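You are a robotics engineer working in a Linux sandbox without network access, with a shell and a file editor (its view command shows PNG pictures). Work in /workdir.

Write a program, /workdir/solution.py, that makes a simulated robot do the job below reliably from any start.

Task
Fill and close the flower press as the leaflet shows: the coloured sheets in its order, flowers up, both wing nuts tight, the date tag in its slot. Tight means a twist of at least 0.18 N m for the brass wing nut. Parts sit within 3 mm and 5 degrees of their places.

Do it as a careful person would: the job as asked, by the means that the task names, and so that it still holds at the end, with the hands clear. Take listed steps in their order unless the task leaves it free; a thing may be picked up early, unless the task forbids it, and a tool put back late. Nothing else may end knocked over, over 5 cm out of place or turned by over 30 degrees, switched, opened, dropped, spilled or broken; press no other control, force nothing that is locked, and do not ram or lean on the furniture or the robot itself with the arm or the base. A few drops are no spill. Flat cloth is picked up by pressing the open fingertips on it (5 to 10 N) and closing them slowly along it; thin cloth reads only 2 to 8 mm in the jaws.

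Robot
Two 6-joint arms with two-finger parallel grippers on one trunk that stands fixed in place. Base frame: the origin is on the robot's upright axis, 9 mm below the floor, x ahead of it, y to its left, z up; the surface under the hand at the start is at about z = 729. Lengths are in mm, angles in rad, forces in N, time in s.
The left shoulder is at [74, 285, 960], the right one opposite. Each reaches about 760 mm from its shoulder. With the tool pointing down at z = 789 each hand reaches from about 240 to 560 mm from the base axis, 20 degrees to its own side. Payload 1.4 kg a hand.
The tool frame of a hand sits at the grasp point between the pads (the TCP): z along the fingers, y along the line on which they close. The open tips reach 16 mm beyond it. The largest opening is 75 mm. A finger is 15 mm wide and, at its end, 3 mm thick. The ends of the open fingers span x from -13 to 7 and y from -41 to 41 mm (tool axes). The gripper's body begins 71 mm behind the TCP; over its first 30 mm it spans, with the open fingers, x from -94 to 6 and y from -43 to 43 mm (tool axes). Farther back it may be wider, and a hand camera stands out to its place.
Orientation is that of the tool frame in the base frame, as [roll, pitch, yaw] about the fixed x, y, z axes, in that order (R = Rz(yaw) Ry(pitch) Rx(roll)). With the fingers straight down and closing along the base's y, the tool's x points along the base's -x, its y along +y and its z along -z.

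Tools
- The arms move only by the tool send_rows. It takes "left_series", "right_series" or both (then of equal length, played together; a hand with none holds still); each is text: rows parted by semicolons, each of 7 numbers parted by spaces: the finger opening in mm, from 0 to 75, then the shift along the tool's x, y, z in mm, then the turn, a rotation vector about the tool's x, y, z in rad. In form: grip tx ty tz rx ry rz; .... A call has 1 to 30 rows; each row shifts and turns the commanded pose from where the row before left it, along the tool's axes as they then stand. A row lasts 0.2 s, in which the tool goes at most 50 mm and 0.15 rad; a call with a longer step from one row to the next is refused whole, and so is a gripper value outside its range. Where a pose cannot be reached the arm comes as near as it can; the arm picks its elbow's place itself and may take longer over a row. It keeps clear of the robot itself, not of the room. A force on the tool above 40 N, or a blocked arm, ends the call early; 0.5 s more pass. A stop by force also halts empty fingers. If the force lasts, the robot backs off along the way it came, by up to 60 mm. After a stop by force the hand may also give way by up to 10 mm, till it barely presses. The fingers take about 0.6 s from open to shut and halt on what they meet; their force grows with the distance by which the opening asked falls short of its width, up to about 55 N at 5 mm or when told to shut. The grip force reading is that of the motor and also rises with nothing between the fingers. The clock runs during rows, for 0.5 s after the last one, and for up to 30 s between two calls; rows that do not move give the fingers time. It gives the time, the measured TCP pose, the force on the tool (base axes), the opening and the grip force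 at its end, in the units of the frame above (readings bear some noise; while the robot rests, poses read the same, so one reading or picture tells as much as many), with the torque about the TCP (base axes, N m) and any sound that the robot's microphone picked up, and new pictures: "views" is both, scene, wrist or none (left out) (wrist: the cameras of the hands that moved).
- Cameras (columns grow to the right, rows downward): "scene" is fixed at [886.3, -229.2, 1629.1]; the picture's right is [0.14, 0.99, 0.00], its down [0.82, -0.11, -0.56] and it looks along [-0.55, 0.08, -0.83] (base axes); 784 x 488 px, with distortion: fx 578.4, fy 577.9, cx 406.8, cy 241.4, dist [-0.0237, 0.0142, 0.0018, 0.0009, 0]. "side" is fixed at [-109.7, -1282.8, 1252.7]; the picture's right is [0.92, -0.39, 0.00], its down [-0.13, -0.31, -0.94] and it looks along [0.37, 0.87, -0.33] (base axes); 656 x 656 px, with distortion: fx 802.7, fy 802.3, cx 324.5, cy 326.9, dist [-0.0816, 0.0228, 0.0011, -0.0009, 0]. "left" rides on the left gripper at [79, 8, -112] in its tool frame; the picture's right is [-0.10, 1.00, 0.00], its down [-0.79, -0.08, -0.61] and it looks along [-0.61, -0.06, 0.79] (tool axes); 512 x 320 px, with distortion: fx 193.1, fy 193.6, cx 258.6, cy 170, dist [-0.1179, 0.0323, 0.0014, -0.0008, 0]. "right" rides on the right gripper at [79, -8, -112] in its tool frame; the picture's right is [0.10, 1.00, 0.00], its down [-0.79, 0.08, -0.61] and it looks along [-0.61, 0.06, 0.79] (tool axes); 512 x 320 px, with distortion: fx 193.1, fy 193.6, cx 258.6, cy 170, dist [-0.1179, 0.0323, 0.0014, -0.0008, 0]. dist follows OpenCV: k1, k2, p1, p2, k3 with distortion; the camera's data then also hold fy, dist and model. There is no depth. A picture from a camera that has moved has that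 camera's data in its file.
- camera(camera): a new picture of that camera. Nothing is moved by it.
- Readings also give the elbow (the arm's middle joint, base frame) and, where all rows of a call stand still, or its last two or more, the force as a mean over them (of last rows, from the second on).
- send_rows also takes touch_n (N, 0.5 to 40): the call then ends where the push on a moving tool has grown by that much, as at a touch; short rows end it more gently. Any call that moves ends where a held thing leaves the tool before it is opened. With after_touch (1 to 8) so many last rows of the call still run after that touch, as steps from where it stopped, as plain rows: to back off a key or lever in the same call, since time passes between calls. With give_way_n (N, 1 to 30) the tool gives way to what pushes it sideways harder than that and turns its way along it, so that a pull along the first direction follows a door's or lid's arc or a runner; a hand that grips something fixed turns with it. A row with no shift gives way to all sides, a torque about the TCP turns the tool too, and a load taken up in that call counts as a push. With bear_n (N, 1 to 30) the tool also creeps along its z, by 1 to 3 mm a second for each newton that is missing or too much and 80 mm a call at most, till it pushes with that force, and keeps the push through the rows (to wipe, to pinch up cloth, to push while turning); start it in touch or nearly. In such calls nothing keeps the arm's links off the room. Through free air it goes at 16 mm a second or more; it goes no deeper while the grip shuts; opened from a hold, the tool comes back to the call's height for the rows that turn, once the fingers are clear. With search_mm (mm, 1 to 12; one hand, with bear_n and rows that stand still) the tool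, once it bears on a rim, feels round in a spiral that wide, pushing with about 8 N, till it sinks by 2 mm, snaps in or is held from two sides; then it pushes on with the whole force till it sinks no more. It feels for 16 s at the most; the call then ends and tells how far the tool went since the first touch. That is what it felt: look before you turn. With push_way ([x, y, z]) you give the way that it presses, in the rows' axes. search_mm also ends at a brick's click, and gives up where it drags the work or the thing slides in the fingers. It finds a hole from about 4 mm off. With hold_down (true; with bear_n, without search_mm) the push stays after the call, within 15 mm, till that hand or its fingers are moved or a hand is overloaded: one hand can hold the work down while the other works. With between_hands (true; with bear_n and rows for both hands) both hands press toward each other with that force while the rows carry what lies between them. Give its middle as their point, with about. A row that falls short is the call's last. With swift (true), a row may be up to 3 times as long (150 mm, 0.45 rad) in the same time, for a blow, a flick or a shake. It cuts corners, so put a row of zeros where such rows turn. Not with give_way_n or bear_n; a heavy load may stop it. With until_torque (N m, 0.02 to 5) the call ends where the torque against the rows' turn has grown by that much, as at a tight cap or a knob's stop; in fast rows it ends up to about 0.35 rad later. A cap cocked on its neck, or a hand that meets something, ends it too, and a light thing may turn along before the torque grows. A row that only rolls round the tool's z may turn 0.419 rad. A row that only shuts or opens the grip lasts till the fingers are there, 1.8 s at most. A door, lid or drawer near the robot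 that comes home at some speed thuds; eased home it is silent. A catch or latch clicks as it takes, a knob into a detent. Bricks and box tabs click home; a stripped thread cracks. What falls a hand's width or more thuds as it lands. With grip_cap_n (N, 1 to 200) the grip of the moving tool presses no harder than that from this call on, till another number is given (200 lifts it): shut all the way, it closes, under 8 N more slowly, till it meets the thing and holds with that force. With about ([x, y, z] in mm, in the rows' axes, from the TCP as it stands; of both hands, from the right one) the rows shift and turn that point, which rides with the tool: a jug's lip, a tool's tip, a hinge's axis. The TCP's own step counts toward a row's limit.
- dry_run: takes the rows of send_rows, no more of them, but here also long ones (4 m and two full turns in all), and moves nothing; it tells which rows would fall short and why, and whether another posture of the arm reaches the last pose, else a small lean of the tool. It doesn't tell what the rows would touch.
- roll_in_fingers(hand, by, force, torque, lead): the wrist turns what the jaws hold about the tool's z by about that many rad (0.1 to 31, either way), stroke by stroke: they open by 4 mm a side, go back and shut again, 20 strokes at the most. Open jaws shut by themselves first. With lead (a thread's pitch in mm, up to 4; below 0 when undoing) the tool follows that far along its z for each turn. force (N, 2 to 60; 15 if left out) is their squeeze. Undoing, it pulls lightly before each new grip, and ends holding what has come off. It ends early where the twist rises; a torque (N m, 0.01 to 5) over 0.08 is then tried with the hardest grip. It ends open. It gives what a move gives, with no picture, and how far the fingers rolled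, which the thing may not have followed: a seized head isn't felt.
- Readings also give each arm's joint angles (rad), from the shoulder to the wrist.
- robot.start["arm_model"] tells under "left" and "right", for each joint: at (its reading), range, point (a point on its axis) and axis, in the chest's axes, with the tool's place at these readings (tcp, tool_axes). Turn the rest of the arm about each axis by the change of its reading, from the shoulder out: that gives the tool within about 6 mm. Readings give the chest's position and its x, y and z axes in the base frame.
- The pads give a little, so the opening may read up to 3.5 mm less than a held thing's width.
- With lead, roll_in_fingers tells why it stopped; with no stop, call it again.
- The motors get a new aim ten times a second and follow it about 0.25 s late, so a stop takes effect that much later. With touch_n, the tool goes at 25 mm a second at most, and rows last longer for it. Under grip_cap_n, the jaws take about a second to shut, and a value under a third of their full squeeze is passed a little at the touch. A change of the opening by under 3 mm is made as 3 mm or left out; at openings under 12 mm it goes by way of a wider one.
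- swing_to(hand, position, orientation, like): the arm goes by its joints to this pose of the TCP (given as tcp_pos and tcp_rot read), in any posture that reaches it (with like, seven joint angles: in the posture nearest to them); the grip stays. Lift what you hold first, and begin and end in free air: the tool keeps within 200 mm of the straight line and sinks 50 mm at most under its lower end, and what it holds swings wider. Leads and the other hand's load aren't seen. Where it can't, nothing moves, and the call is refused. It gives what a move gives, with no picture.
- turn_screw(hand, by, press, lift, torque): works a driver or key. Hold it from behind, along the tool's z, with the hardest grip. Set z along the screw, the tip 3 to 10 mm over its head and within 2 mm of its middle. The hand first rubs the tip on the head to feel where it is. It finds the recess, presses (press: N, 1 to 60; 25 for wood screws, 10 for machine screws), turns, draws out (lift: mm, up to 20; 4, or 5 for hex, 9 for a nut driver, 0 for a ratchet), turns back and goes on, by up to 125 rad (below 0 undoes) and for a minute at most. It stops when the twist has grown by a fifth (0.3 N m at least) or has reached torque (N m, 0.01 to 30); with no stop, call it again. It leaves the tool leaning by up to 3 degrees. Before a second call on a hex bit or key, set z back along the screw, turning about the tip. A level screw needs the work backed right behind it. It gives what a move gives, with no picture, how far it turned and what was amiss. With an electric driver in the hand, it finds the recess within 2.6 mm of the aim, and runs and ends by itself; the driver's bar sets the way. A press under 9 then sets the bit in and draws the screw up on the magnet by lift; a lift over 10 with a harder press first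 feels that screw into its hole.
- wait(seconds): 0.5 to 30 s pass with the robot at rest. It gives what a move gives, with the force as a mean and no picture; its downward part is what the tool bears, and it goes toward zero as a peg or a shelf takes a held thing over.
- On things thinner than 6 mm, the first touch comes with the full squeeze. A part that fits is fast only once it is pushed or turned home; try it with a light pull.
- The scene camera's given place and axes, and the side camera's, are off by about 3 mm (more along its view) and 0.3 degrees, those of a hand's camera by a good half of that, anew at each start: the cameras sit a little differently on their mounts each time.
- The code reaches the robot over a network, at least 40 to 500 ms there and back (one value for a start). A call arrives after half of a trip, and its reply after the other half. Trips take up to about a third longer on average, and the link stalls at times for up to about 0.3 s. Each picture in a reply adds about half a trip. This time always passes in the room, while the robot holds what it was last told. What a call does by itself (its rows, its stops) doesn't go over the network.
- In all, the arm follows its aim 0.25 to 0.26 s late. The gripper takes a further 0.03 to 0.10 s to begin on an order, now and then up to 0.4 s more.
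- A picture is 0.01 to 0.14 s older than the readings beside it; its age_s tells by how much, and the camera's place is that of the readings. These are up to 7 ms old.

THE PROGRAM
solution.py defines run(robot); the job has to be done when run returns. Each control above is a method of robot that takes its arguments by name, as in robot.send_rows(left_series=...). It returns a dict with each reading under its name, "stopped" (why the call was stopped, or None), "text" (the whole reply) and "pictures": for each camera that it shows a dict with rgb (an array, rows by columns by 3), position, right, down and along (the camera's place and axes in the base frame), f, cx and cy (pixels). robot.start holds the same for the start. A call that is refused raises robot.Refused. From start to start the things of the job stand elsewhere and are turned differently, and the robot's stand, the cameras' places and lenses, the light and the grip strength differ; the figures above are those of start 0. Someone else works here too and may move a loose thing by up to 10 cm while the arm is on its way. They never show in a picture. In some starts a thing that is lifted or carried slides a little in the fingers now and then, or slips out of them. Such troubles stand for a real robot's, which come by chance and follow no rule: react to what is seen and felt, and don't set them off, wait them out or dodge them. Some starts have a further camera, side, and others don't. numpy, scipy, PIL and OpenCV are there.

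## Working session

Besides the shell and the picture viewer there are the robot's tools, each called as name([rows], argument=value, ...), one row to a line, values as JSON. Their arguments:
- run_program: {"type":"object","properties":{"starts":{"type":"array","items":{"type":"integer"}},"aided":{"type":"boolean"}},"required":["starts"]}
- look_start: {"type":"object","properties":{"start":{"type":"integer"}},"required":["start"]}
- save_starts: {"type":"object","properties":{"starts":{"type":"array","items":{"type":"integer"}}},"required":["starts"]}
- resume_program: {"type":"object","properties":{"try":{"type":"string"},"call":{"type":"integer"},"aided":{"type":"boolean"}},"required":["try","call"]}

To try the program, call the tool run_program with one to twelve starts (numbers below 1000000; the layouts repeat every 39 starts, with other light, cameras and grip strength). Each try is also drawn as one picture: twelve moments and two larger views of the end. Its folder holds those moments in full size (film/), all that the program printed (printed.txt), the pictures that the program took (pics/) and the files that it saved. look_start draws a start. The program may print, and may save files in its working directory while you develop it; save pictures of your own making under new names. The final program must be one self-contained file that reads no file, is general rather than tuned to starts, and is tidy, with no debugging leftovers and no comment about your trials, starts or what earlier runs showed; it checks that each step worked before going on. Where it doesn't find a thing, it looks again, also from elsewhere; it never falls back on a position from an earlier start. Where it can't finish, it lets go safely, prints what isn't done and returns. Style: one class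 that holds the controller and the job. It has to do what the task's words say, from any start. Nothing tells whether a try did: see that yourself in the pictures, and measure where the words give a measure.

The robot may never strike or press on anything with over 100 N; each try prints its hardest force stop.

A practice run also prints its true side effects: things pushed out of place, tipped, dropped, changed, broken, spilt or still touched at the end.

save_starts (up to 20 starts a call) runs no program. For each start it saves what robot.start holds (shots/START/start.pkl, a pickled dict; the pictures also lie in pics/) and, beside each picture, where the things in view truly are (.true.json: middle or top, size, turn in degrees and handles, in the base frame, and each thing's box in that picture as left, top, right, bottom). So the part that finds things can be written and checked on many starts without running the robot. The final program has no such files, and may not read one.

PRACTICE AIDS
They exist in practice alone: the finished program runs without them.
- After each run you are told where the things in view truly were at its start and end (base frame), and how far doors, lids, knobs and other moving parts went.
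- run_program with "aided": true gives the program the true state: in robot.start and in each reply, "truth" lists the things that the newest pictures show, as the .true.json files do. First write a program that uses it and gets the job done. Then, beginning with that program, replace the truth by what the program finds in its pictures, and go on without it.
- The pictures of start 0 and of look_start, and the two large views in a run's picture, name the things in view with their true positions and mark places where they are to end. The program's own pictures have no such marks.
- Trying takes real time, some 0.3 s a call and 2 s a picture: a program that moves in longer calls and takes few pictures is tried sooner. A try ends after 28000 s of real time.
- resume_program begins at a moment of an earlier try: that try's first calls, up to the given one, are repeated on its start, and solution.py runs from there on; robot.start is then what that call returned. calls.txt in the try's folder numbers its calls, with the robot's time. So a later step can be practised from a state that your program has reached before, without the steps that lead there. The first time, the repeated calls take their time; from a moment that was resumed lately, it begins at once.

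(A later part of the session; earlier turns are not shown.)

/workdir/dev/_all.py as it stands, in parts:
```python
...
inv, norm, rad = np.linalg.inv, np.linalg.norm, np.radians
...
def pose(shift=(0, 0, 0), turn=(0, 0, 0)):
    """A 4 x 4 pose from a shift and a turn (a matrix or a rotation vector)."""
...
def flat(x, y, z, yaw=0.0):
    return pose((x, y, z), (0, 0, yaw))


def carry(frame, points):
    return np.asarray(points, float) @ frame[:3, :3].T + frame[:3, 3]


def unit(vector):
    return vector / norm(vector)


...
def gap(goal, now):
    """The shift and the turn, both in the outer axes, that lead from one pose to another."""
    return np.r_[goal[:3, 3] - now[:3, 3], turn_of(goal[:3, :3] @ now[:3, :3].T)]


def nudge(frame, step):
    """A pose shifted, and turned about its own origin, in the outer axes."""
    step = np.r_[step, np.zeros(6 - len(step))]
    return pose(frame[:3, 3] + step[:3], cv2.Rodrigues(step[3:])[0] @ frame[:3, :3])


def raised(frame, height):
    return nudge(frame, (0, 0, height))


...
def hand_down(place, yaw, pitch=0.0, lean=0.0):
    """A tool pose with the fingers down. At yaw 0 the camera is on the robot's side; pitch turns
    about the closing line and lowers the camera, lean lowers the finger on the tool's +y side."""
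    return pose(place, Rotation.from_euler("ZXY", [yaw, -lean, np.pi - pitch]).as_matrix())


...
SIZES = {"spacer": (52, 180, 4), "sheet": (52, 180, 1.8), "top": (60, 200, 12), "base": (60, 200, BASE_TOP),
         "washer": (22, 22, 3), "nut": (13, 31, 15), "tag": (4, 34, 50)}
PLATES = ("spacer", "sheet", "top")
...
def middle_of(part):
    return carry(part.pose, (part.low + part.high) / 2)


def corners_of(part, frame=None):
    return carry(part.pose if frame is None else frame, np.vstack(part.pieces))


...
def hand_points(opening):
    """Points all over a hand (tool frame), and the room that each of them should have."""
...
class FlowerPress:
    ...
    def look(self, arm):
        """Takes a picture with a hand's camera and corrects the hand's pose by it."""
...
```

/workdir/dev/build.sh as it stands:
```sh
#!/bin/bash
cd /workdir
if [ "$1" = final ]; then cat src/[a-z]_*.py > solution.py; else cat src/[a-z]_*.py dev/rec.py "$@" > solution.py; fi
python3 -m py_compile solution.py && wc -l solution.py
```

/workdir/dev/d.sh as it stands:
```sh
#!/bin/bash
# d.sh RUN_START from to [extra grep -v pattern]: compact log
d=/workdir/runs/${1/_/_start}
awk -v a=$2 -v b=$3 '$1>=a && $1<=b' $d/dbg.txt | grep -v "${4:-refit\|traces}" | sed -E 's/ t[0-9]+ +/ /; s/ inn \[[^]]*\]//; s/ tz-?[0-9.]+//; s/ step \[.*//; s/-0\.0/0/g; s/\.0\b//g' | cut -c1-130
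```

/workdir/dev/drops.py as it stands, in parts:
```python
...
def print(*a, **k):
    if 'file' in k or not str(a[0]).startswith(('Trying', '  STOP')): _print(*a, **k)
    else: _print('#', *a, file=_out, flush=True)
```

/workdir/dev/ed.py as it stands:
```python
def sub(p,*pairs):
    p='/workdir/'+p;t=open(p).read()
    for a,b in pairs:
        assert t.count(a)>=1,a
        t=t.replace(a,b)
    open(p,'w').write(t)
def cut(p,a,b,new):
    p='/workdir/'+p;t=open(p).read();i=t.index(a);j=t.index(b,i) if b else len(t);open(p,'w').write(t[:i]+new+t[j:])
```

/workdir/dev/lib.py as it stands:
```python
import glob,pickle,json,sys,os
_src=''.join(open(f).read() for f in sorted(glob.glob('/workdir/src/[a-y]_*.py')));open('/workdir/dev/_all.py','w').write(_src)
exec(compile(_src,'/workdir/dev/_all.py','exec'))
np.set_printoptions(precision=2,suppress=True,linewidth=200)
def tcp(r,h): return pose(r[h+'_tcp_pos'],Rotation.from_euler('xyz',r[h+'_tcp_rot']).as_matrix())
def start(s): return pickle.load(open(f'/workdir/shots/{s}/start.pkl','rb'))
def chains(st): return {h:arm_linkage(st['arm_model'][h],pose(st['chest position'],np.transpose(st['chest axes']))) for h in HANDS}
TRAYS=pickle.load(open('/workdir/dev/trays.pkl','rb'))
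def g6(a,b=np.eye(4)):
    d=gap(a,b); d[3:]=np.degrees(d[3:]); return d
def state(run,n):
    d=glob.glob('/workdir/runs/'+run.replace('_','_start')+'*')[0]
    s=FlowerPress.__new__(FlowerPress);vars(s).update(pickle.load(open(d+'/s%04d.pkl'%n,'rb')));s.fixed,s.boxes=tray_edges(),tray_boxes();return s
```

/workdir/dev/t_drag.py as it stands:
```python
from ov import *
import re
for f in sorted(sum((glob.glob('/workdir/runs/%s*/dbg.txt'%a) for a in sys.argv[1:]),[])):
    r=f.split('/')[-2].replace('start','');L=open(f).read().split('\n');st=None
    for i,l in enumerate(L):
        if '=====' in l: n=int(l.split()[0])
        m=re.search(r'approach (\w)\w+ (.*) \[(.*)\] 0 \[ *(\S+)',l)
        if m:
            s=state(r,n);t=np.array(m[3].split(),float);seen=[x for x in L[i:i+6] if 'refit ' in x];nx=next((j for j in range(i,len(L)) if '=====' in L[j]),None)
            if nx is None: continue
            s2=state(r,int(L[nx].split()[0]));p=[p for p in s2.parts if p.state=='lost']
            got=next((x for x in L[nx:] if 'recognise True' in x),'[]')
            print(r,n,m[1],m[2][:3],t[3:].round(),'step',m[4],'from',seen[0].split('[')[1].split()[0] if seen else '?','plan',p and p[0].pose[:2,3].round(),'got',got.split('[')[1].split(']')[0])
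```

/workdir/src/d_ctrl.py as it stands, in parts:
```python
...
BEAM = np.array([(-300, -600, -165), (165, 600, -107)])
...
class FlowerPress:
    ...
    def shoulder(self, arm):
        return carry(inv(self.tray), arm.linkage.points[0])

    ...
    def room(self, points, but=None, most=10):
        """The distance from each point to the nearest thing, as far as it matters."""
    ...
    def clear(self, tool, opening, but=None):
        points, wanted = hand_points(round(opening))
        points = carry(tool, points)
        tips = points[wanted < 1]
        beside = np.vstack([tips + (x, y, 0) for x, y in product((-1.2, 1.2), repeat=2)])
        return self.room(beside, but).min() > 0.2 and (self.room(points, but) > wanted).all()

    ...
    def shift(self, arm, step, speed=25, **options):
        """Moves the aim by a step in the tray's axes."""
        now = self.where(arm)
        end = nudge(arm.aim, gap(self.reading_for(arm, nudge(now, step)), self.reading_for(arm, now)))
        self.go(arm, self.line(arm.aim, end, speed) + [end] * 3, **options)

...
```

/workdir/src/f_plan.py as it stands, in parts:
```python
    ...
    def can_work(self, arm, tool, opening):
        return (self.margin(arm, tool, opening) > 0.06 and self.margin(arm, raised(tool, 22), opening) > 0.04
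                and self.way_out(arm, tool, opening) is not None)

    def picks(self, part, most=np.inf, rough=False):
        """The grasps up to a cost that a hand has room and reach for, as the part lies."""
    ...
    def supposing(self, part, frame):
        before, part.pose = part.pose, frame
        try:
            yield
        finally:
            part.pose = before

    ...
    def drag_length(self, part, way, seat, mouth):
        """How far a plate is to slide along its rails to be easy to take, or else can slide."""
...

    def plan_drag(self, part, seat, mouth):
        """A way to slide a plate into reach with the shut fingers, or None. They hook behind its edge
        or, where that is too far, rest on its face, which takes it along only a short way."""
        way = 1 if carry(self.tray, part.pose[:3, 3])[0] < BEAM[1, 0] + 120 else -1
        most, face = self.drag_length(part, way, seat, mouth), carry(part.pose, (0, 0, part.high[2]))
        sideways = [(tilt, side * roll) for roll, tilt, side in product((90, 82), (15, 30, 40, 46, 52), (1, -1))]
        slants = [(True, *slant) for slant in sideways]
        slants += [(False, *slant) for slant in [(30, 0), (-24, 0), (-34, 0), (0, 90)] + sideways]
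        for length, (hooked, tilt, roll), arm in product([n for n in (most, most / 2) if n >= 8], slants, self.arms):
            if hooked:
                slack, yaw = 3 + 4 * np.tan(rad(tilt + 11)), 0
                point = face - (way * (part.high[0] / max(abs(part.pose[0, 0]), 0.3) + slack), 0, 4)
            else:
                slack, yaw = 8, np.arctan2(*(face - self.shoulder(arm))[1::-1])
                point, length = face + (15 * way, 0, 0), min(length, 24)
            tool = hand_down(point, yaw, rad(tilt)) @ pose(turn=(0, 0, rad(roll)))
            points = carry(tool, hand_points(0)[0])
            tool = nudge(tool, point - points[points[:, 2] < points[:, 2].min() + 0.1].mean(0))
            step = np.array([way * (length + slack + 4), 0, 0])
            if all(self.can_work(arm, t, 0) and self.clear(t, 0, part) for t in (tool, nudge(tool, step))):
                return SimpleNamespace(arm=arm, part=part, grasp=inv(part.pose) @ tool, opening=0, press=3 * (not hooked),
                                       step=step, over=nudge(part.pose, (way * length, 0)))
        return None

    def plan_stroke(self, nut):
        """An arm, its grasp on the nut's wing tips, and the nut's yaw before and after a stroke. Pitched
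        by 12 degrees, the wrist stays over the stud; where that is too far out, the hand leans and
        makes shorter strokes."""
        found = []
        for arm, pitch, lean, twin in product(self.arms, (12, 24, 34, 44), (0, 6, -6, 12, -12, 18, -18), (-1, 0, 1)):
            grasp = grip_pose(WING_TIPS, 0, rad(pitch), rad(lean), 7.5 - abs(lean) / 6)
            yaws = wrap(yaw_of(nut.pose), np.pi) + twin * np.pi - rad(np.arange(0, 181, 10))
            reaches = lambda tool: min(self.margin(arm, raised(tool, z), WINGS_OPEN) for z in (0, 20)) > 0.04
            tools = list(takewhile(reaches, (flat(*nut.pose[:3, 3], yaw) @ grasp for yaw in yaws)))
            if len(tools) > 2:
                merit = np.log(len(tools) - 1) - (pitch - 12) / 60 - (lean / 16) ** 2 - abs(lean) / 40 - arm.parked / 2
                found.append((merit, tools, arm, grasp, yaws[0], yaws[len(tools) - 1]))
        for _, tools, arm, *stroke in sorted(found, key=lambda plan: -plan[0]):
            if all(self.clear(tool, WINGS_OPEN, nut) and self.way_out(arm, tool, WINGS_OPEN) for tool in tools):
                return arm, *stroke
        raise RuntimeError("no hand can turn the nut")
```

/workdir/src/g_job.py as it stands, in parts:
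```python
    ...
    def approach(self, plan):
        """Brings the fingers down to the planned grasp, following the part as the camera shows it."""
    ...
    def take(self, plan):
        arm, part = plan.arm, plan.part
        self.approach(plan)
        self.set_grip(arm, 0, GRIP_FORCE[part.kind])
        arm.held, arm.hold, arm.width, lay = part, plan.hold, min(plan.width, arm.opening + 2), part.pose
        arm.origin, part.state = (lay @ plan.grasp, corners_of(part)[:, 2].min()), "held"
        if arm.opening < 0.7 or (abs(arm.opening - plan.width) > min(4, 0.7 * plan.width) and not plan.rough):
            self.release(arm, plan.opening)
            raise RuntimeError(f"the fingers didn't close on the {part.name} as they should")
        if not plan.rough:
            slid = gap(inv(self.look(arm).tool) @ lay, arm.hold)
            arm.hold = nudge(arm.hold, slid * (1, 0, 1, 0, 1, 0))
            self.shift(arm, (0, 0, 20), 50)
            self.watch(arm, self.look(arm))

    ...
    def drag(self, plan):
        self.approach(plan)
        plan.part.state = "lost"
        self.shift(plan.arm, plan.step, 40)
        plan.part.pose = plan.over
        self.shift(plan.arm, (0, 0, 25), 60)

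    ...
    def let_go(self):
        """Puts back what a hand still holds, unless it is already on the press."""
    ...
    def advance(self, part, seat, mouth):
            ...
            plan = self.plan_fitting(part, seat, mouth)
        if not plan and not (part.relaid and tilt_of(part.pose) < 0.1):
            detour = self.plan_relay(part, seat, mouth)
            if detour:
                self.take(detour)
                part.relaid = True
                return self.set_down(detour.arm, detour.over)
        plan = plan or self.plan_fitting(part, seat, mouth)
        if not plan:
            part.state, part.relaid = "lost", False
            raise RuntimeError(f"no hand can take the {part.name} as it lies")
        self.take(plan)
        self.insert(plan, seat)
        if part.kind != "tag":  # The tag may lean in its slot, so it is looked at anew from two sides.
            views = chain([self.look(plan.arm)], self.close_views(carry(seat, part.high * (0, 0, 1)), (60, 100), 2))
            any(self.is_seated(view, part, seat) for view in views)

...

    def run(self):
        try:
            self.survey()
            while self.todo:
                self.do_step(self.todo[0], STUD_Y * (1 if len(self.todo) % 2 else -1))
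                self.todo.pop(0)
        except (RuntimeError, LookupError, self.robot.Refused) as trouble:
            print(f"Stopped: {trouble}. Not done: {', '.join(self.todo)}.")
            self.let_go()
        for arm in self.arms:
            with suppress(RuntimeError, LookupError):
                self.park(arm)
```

```bash
cd /workdir/dev && python3 t_drag.py 031 032 2>&1 | cut -c1-150; ./d.sh 032_121 195 225
```

```text
031_118 162 r blu [-90.   0. -30.] step -90.48 from 147.0 plan [  67. -245.] got 65.1 -245.3 9.9 -0.0 -0.0 -0.4
031_118 227 r spa [-81.   5. -30.] step -26.48 from 84.9 plan [69. -0.] got 65.6 -0.5 10.0 0.0 -0.0 0.4
031_118 311 l spa [-90.   0. -30.] step -110.48 from 146.9 plan [ 47. 245.] got 46.0 247.9 9.9 0.0 -0.0 -1.3
031_118 345 l top [-117.    0.  -40.] step -36 from 167.0 plan [143.   0.] got 146.8 3.6 9.9 0.0 -0.0 8.1
031_118 354 r top [-90.   0. -40.] step -67.94 from 146.8 plan [91.  4.] got 85.7 8.5 10.0 0.0 -0.0 -0.4
031_118 451 r top [-81.   5. -30.] step -18.48 from 85.5 plan [78.  8.] got 73.8 7.2 9.9 0.0 -0.0 0.7
031_122 151 l spa [90.  0. 15.] step -148.95 from 57.1 plan [-83. 245.] got -93.2 247.2 9.9 -0.0 0.0 -0.8
031_122 202 r blu [-90.   0. -30.] step -70.48 from 147.0 plan [  87. -245.] got 83.3 -244.3 10.0 -0.0 0.0 -0.1
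031_122 287 l spa [90.  0. 40.] step -231.94 from 146.9 plan [-73. 245.] got -76.0 244.1 9.9 0.0 -0.0 0.4
031_122 329 r top [-90.   0. -30.] step -98.48 from 167.0 plan [79.  0.] got 72.7 -0.8 9.9 -0.0 -0.0 0.7
031_127 140 r blu [-90.   0. -30.] step -110.48 from 147.0 plan [  47. -245.] got 43.9 -244.3 9.9 -0.0 0.0 -0.4
031_127 179 r spa [-81.   5. -30.] step -26.48 from 84.8 plan [69.  0.] got 63.0 -1.3 10.0 -0.0 0.0 0.5
031_127 232 l spa [-90.   0. -30.] step -230.48 from 146.9 plan [-73. 245.] got -75.1 243.8 9.9 0.0 0.0 -0.7
031_127 269 r top [-70.   0. -30.] step -36 from 167.0 plan [143.   0.] got 145.3 -5.3 9.9 -0.0 -0.0 -16.4
031_127 278 r top [-90.   0. -40.] step -51.94 from 145.2 plan [105.  -5.] got 98.0 -7.5 10.0 0.0 -0.0 -15.9
031_133 150 r blu [-90.   0. -30.] step -90.48 from 146.9 plan [  67. -245.] got 71.6 -246.7 9.9 -0.0 0.0 -0.7
031_133 237 l spa [-90.   0. -15.] step -48.95 from 146.9 plan [107. 245.] got 94.4 244.6 9.9 0.0 -0.0 -1.8
031_133 285 l top [80.  7. 40.] step -99.94 from 167.0 plan [79.  0.] got 79.5 -11.6 9.9 -0.0 -0.0 11.8
032_1014 324 l spa [90.  0. 15.] step -108.95 from 147.0 plan [ 47. 245.] got 34.9 247.7 10.0 0.0 0.0 -0.8
032_1021 270 l spa [-90.   0. -15.] step -216.95 from 57.0 plan [-151.  245.] got -59.2 82.1 12.6 -7.3 1.9 0.2
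032_1021 369 r blu [-90.   0. -15.] step -48.95 from 146.9 plan [ 107. -245.] got 102.4 -242.6 10.0 -0.0 0.0 -0.1
032_1021 522 l spa [-90.   0. -30.] step -230.48 from 146.9 plan [-73. 245.] got -74.9 243.2 10.0 0.0 0.0 -0.7
032_1021 535 r spa [53. 30. -0.] step -36 from -75.2 plan [-99. 243.] got -96.2 247.7 10.0 0.0 0.0 -0.1
032_1021 601 r top [-90.   0. -30.] step -46.48 from 167.0 plan [131.   0.] got 124.8 1.3 10.0 -0.0 -0.0 -3.5
032_1032 361 r blu [-90.   0. -30.] step -90.48 from 147.0 plan [  67. -245.] got 65.1 -244.2 10.0 -0.0 -0.0 -0.6
032_1032 554 r top [-80.   7. -40.] step -99.94 from 167.0 plan [79.  0.] got 70.5 -0.9 10.0 -0.0 0.0 0.9
032_119 141 r blu [-90.   0. -30.] step -110.48 from 147.0 plan [  47. -245.] got 45.2 -242.9 10.0 -0.0 0.0 -0.7
032_119 175 r spa [-81.   5. -30.] step -26.48 from 84.9 plan [69. -0.] got 64.5 -1.8 10.0 -0.0 -0.0 0.6
032_119 233 l spa [-90.   0. -30.] step -230.48 from 147.0 plan [-73. 245.] got -73.0 242.7 10.0 0.0 -0.0 -1.2
032_119 273 r top [-69.   0. -30.] step -36 from 166.9 plan [143.   0.] got 143.4 -4.2 10.0 0.0 -0.0 -18.2
032_119 286 r top [-90.   0. -40.] step -47.94 from 143.4 plan [107.  -4.] got 100.1 -6.3 10.0 -0.0 0.0 -17.3
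032_121 152 r blu [-90.   0. -30.] step -126.48 from 147.0 plan [  31. -245.] got 30.7 -245.4 10.0 -0.0 0.0 -0.5
032_121 206 l spa [81.  5. 30.] step -26.48 from 84.8 plan [69.  0.] got 62.2 1.8 10.0 0.0 -0.0 -0.8
032_125 238 r top [-90.   0. -30.] step -50.48 from 167.0 plan [127.   0.] got 125.0 3.8 10.0 -0.0 0.0 -4.1
032_147 92 r yel [ -7. -24.  -0.] step 36 from -123.0 plan [ -99. -245.] got -96.5 -247.3 10.0 -0.0 -0.0 0.3
196 look r [2.1 -68.3 89.7 -91 -0.2 -0.3] n223 0.99 o51.7 F [-2.9 0.2 -0.4]
198 look r [-2.2 -70.8 89.7 -91.3 0.2 0.2] n221 1.00 o51.7 F [-4.3 -1.2 0.3]
200 look r [-0.1 -70.1 89.7 -91 0.1 0] n221 0.99 o51.7 F [1.7 1 0.4]
200 sink blue sheet 8.5 [-0.5 -0.4 4.6 -0.1 -0.4 3.4]
200 shift [0 0 -13.1]
202 look r [0.5 -70 78.2 -91 0.1 0] n218 1.00 o51.7 F [0.2 0.3 1.7]
202 sunk True [0 -0.3 -6.7 0.6 -0.3 -8.1] F [0.2 0.3 1.7]
202 shift [0 0 -31.3]
203 pre-open [0.6 -69.9 47.7 -91 0.2 -0.1] F [0 -0.4 2.1] T [07  0.03 02]
204 grip 66 65.7 0.2
204 shift [0 0 20]
206 look r [-0.4 -70.1 59.2 -91 0.2 0.2] n251 0.83 o65.7 F [-1.9 0.1 -1.5]
206 seated True [0.2 0 29.6 0 0 0]
206 ===== spacer
206 approach left spacer [112 6.7 25.3 80.8 4.6 29.7] 0 [-26.48   0.     0.  ]
210 look l [111.2 6.7 56.1 80.9 4 30] n216 0.96 o0 F [-5.5 2.4 1]
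212 look l [113.2 3.3 39 80.6 4.3 29.8] n182 0.99 o0 F [-8.3 3.7 2.2]
214 look l [110.5 7.5 36.8 80.7 4.8 29.5] n174 0.96 o0 F [1.9 -0.9 0.9]
216 look l [111.6 4.1 38.7 80.8 4.5 29.7] n179 0.98 o0 F [-7.5 3.8 2.2]
216 shift [0 0 -13.4]
217 shift [-26.5 0 0]
218 shift [0 0 25]
219 ===== spacer
219 find spacer
221 look l [8.8 41.6 94.8 89.9 0.6 0.1] n269 0.90 o74.9 F [-0.1 -0.2 0.7]
223 look l [41.7 14.1 88.7 -30 24.6 0.2] n320 0.87 o74.9 F [-6.4 2.3 0]
223 recognise True spacer [62.2 1.8 10 0 0 -0.8] tilt 0
223 !! advance no hand can take the spacer as it lies
223 ===== spacer
223 find spacer
225 look l [36.8 15.9 91.5 -29.8 25.1 0] n317 0.84 o74.9 F [-4.3 2.3 0]
```

View /workdir/start0/pics/000_scene.png

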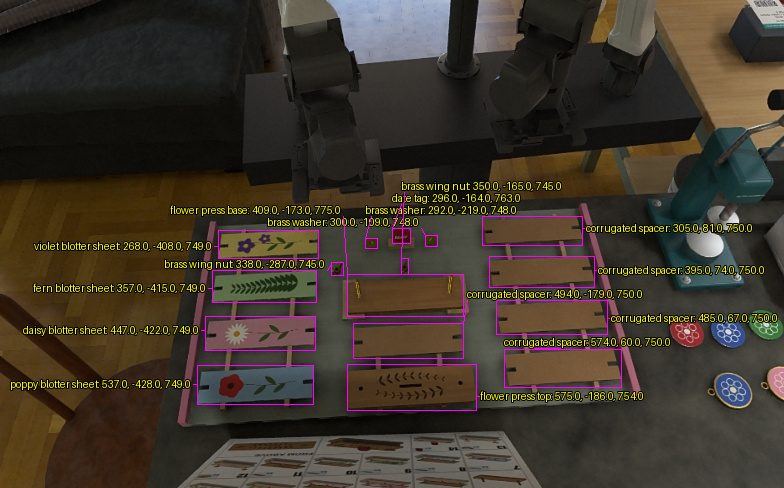

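```bash
cd /workdir/dev && cat ed.py && cat > /tmp/e.py <<'EOF'
from ed import *
cut('src/f_plan.py','    def plan_drag(self','    def plan_stroke(self','''    def plan_slide(self, part, way, length):
        """How the shut fingers can slide a part along a level way, or None. They hook behind a plate's
        edge or else rest on the part's face, which takes it along only a short way."""
        face = np.r_[middle_of(part)[:2], 2 * middle_of(part)[2] - corners_of(part)[:, 2].min()]
        sideways = [(tilt, side * roll) for roll, tilt, side in product((90, 82), (15, 30, 40, 46, 52), (1, -1))]
        slants = [(True, *slant) for slant in sideways if part.kind in PLATES and abs(way[0]) > 0.99]
        slants += [(False, *slant) for slant in [(30, 0), (-24, 0), (-34, 0), (0, 90)] + sideways]
        for (hooked, tilt, roll), arm in product(slants, self.arms):
            if hooked:
                behind = part.high[0] / max(abs(part.pose[0, 0]), 0.3) + 3 + 4 * np.tan(rad(tilt + 11))
                point, yaw, slide, slack = face - way * behind - (0, 0, 4), 0, length, 2
            else:
                yaw = np.arctan2(*(face - self.shoulder(arm))[1::-1])
                point, slide, slack = face + way * 15 * (part.kind in PLATES), min(length, 24), 6
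            tool = hand_down(point, yaw, rad(tilt)) @ pose(turn=(0, 0, rad(roll)))
            points = carry(tool, hand_points(0)[0])
            tool = nudge(tool, point - points[points[:, 2] < points[:, 2].min() + 0.1].mean(0))
            step = way * (slide + slack)
            if all(self.can_work(arm, t, 0) and self.clear(raised(t, 2 * (not hooked)), 0, part) for t in (tool, nudge(tool, step))):
                return SimpleNamespace(arm=arm, part=part, grasp=inv(part.pose) @ tool, opening=0, press=3 * (not hooked),
                                       step=step, over=nudge(part.pose, way * slide))
        return None

    def plan_drag(self, part, seat, mouth):
        """A slide that brings a plate into easy reach, or None."""
        way = 1 if carry(self.tray, part.pose[:3, 3])[0] < BEAM[1, 0] + 120 else -1
        most = self.drag_length(part, way, seat, mouth)
        slides = (self.plan_slide(part, np.array([way, 0, 0]), length) for length in (most, most / 2) if length >= 8)
        return next(filter(None, slides), None)

    def plan_freeing(self, part, seat, mouth):
        """A short slide away from what leaves the fingers no room beside a part, or None."""
        for length, angle in product((12, 24), rad([0, 180, 90, 270, 45, 135, 225, 315])):
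            way = np.array([np.cos(angle), np.sin(angle), 0])
            frame = nudge(part.pose, way * length)
            if self.room(carry(raised(frame, 1.5), part.skin), part).min() > 0:
                with self.supposing(part, frame):
                    free = next(self.picks(part), None)
                plan = free and self.plan_slide(part, way, length)
                if plan:
                    return plan
        return None

''')
sub('src/g_job.py',('''        self.approach(plan)
        plan.part.state = "lost"
        self.shift(plan.arm, plan.step, 40)
        plan.part.pose = plan.over
        self.shift(plan.arm, (0, 0, 25), 60)
''','''        """Slides a part most of the way, and then by what the camera shows to be left."""
        arm, part, way = plan.arm, plan.part, unit(plan.step)
        self.approach(plan)
        end, part.state = nudge(part.pose @ plan.grasp, plan.step), "lost"
        self.shift(arm, plan.step - 6 * way, 40)
        part.pose = plan.over
        self.shift(arm, way * np.clip(gap(end, self.look(arm).tool)[:3] @ way, 0, 15))
        self.shift(arm, (0, 0, 25), 60)
'''),
('''        if not plan:
            part.state, part.relaid = "lost", False
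''','''        if not plan:
            detour = self.plan_freeing(part)
            if detour:
                return self.drag(detour)
            part.state, part.relaid = "lost", False
'''),
('''            print(f"Stopped: {trouble}. Not done: {', '.join(self.todo)}.")
            self.let_go()
        for arm in self.arms:
            with suppress(RuntimeError, LookupError):
''','''            print(f"Stopped: {trouble}. Not done: {', '.join(self.todo)}.")
        with suppress(*troubles):
            self.let_go()
        for arm in self.arms:
            with suppress(*troubles):
'''),
('''    def run(self):
        try:''','''    def run(self):
        troubles = RuntimeError, LookupError, self.robot.Refused
        try:'''),
('except (RuntimeError, LookupError, self.robot.Refused) as trouble','except troubles as trouble'))
sub('src/f_plan.py',('def plan_freeing(self, part, seat, mouth)','def plan_freeing(self, part)'))
EOF
PYTHONPATH=. python3 /tmp/e.py
cat > t_free.py <<'EOF'
from lib import *
import time
for r,n,name,fr in (('032_121',223,'spacer',flat(62.2,1.8,10,-0.014)),):
    s=state(r,n);p=[p for p in s.parts if p.state=='lost'][0];p.state='loose';print(p.name,g6(p.pose))
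    t=time.time();pl=s.plan_freeing(p);print(time.time()-t,pl and (pl.arm.name,pl.step,g6(p.pose@pl.grasp)))
for r,a in (('032_1021',436),('032_1021',698)):
    d=glob.glob('/workdir/runs/'+r.replace('_','_start')+'*')[0]
    n=min(int(f[-8:-4]) for f in glob.glob(d+'/s????.pkl') if int(f[-8:-4])>=a)
    s=state(r,n);p=[p for p in s.parts if p.state=='lost'][0];p.state='loose';print(n,p.name,g6(p.pose))
    t=time.time();pl=s.plan_freeing(p);print(time.time()-t,pl and (pl.arm.name,pl.step,g6(p.pose@pl.grasp)))
EOF
python3 t_free.py; cat plans.sh; cat t_plan.py
```

```text
def sub(p,*pairs):
    p='/workdir/'+p;t=open(p).read()
    for a,b in pairs:
        assert t.count(a)>=1,a
        t=t.replace(a,b)
    open(p,'w').write(t)
def cut(p,a,b,new):
    p='/workdir/'+p;t=open(p).read();i=t.index(a);j=t.index(b,i) if b else len(t);open(p,'w').write(t[:i]+new+t[j:])
spacer [62.24  1.82 10.    0.   -0.   -0.77]
1.7869482040405273 ('left', array([18.,  0.,  0.]), array([ 70.95,   3.5 ,  28.81, 130.69,  79.5 ,  21.3 ]))
438 spacer [ 52.7   -3.21 104.    -0.07   1.98   1.51]
0.02218770980834961 ('right', array([14.,  0.,  0.]), array([ 19.48,  -4.6 , 120.9 , 119.27, 119.27,  15.7 ]))
700 washer [ -73.63 -223.85   99.18   -0.13    0.19  -80.17]
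0.026676177978515625 ('right', array([18.,  0.,  0.]), array([ -75.53, -223.54,  119.57,   12.27,  149.56,   -3.29]))
#!/bin/bash
cd /workdir/dev; (python3 t_plan.py $(seq 0 2 38) > /tmp/p0.txt & python3 t_plan.py $(seq 1 2 38) > /tmp/p1.txt; wait); sort -n /tmp/p0.txt /tmp/p1.txt | sed -E 's/ [0-9]+s / /' | grep '[a-zA-Z]'
from lib import *
from survey import truth
import time
def world(n):
    s=FlowerPress(SimpleNamespace(start=start(n)));s.tray=TRAYS[n]
    for k,f in rack_places(): s.parts.append(new_part(k,'wood' if k!='sheet' else SHEET_COLOURS[RACK_X.index(f[0,3])],f))
    s.parts+=[new_part('base','wood',flat(0,0,0),'placed'),new_part('tag','red',flat(-113,0,0))]+[new_part('washer','brass',flat(-113,y,9)) for y in(55,-55)]
    for t in truth(n):
        if 'nut' in t['name']:
            tl=t['tilt'];R=Rotation.from_euler('ZXY',[t['yaw']+90,13 if tl==96 else tl if tl<60 else 0,tl if tl>60 else 0],degrees=True).as_matrix()
            p=new_part('nut','brass',inv(s.tray)@pose(t['centre'],R)@pose((0,0,-7.5)))
            if 0<tl<60 and p.pose[0,2]>0: p.pose=about(middle_of(p),np.r_[0,0,0,0,0,np.pi])@p.pose
            z=corners_of(p)[:,2].min();p.pose=raised(p.pose,(0 if z>-4 else -9)-z);s.parts.append(p)
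    return s
def desc(p):
    T=p.part.pose@p.grasp;y,l,pi=Rotation.from_matrix(T[:3,:3]).as_euler('ZXY',degrees=True)
    return '%s%.0f/%.0f/%.0f'%(p.arm.name[0],y,wrap(180-pi,360),l)+('/o%.0f'%carry(p.grasp,(0,0,10))[1] if p.part.kind in PLATES else '')
if __name__=='__main__':
  for n in map(int,sys.argv[1:]):
    s=world(n);z=BASE_TOP;o=[];t0=time.time()
    def do(part,seat,mouth):
        for k in range(5):
            p=s.plan_fitting(part,seat,mouth,3.9 if part.kind in PLATES else np.inf)
            if not p and part.kind in PLATES:
                d=s.plan_drag(part,seat,mouth)
                if d: o.append('%s%d:%s%.0f'%('HD'[d.press>0],d.over[0,3]-part.pose[0,3],d.arm.name[0],180-np.degrees(tilt_of(d.grasp))));part.pose=d.over;continue
                p=s.plan_fitting(part,seat,mouth)
            if p:
                d=desc(p)
                u=[abs(float(x.strip('olr'))) for x in d.split('/')]
                if u[1]>30 or u[2]>1: o.append(part.name[:3]+':'+d)
                break
            if part.kind in PLATES: o.append('**FAIL '+part.name);break
            p=s.plan_relay(part,seat,mouth)
            if not p: o.append('**FAIL '+part.name);break
            o.append('R%.0f:%s'%(np.degrees(tilt_of(p.over)),desc(p)));part.pose=flat(*p.over[:2,3],0,yaw_of(p.over)) if tilt_of(p.over)<.8 else raised(p.over,-1)
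        part.pose,part.state=seat,'placed'
    for name in LEAFLET_ORDER[:10]:
        part=min((p for p in s.parts if p.name==name and p.state=='loose'),key=lambda p:p.pose[0,3]);do(part,flat(0,0,z),STUD_TOP);z+=part.high[2]
    for kind,dz in(('washer',0),('nut',7))*('ALL' in os.environ):
        for y in(78,-78): do(max((p for p in s.parts if p.name==kind and p.state=='loose'),key=lambda p:p.pose[1,3]),flat(0,y,z+dz),STUD_TOP)
    do(s.parts[11],flat(0,0,z-10),z)
    print(n,'%.0fs'%(time.time()-t0),' '.join(o),flush=True)
```

```bash
cd /workdir/dev && cat > /tmp/e.py <<'EOF'
from ed import *
sub('src/f_plan.py',('face = np.r_[middle_of(part)[:2], 2 * middle_of(part)[2] - corners_of(part)[:, 2].min()]','face = middle_of(part) + (0, 0, min(SIZES[part.kind]) / 2)'))
EOF
PYTHONPATH=. python3 /tmp/e.py; time ./plans.sh | cut -c1-150; cd ..; dev/build.sh dev/hook.py dev/drops.py
```

```text
0 H-100:l15
1 H-80:r30 H-16:r30 H-80:l30 D-24:l40 H-64:l40 top:l90/-33/0/o62
2 spa:l-90/34/0/o-0 spa:l-90/34/0/o-0 H-100:r30 H-16:r30 H-220:l30 D-24:r40 H-64:r40 top:r-90/-12/4/o-64
4 pin:r90/34/0/o0 spa:l-90/34/0/o-30 H-116:r30 H-16:l30 spa:l90/-24/-4/o68 H-120:l30 D-24:l40 D-24:l40 H-40:l40 top:l90/-12/-9/o68 tag:l-90/34/0
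5 H-140:l15 H-60:r30 H-220:l40 H-80:r30
6 top:l-90/34/0/o29
7 H-20:r15 H-40:r30
8 H-40:r30
9 H-60:r40
10 spa:l-90/34/0/o-0 spa:l-90/34/0/o-0 H-80:r30 H-220:l30 spa:r90/34/0/o0 H-88:r40
13 H-20:r15 H-116:r40 H-16:r30 H-220:l30 D-24:l40 D-24:r30 H-40:r40 top:l90/-33/0/o62
16 H-100:r30 H-20:l15 H-88:l30
18 H-80:r30 H-88:r40
19 H-100:l15 H-60:r30 H-180:l30 H-80:r30
20 H-40:r15 H-40:l15 H-60:r30
21 H-120:l15 H-40:r15 H-220:l40 H-60:r30
22 spa:l-90/34/0/o-0 spa:l-90/34/0/o-0 H-80:r30 H-220:l30 spa:r90/34/0/o0 H-88:r40
23 H-120:l30
25 H-120:l30 H-80:r30 H-200:l40 H-88:r30
26 H-24:r15 pin:r90/34/0/o0 H-116:r40 H-16:l30 H-80:l30 D-24:l40 D-24:l30 H-40:l40 top:l90/-33/0/o62
27 H-20:l15 H-88:l30
28 H-120:l30
29 H-80:r30 H-88:r40
30 D24:r24
31 H-40:r15 H-80:l30 H-88:l40
32 H-60:l30 H-88:r40
33 H-60:r30
34 H-40:r15 H-60:r30
35 H-180:l30
36 H-100:l15 H-40:r15 H-200:l40 H-60:r30
37 H-40:l15 H-80:l46
38 H-20:r15 H-20:l15 H-88:r40
1898 solution.py
real	0m57.936s
user	1m42.689s
sys	0m0.150s
```

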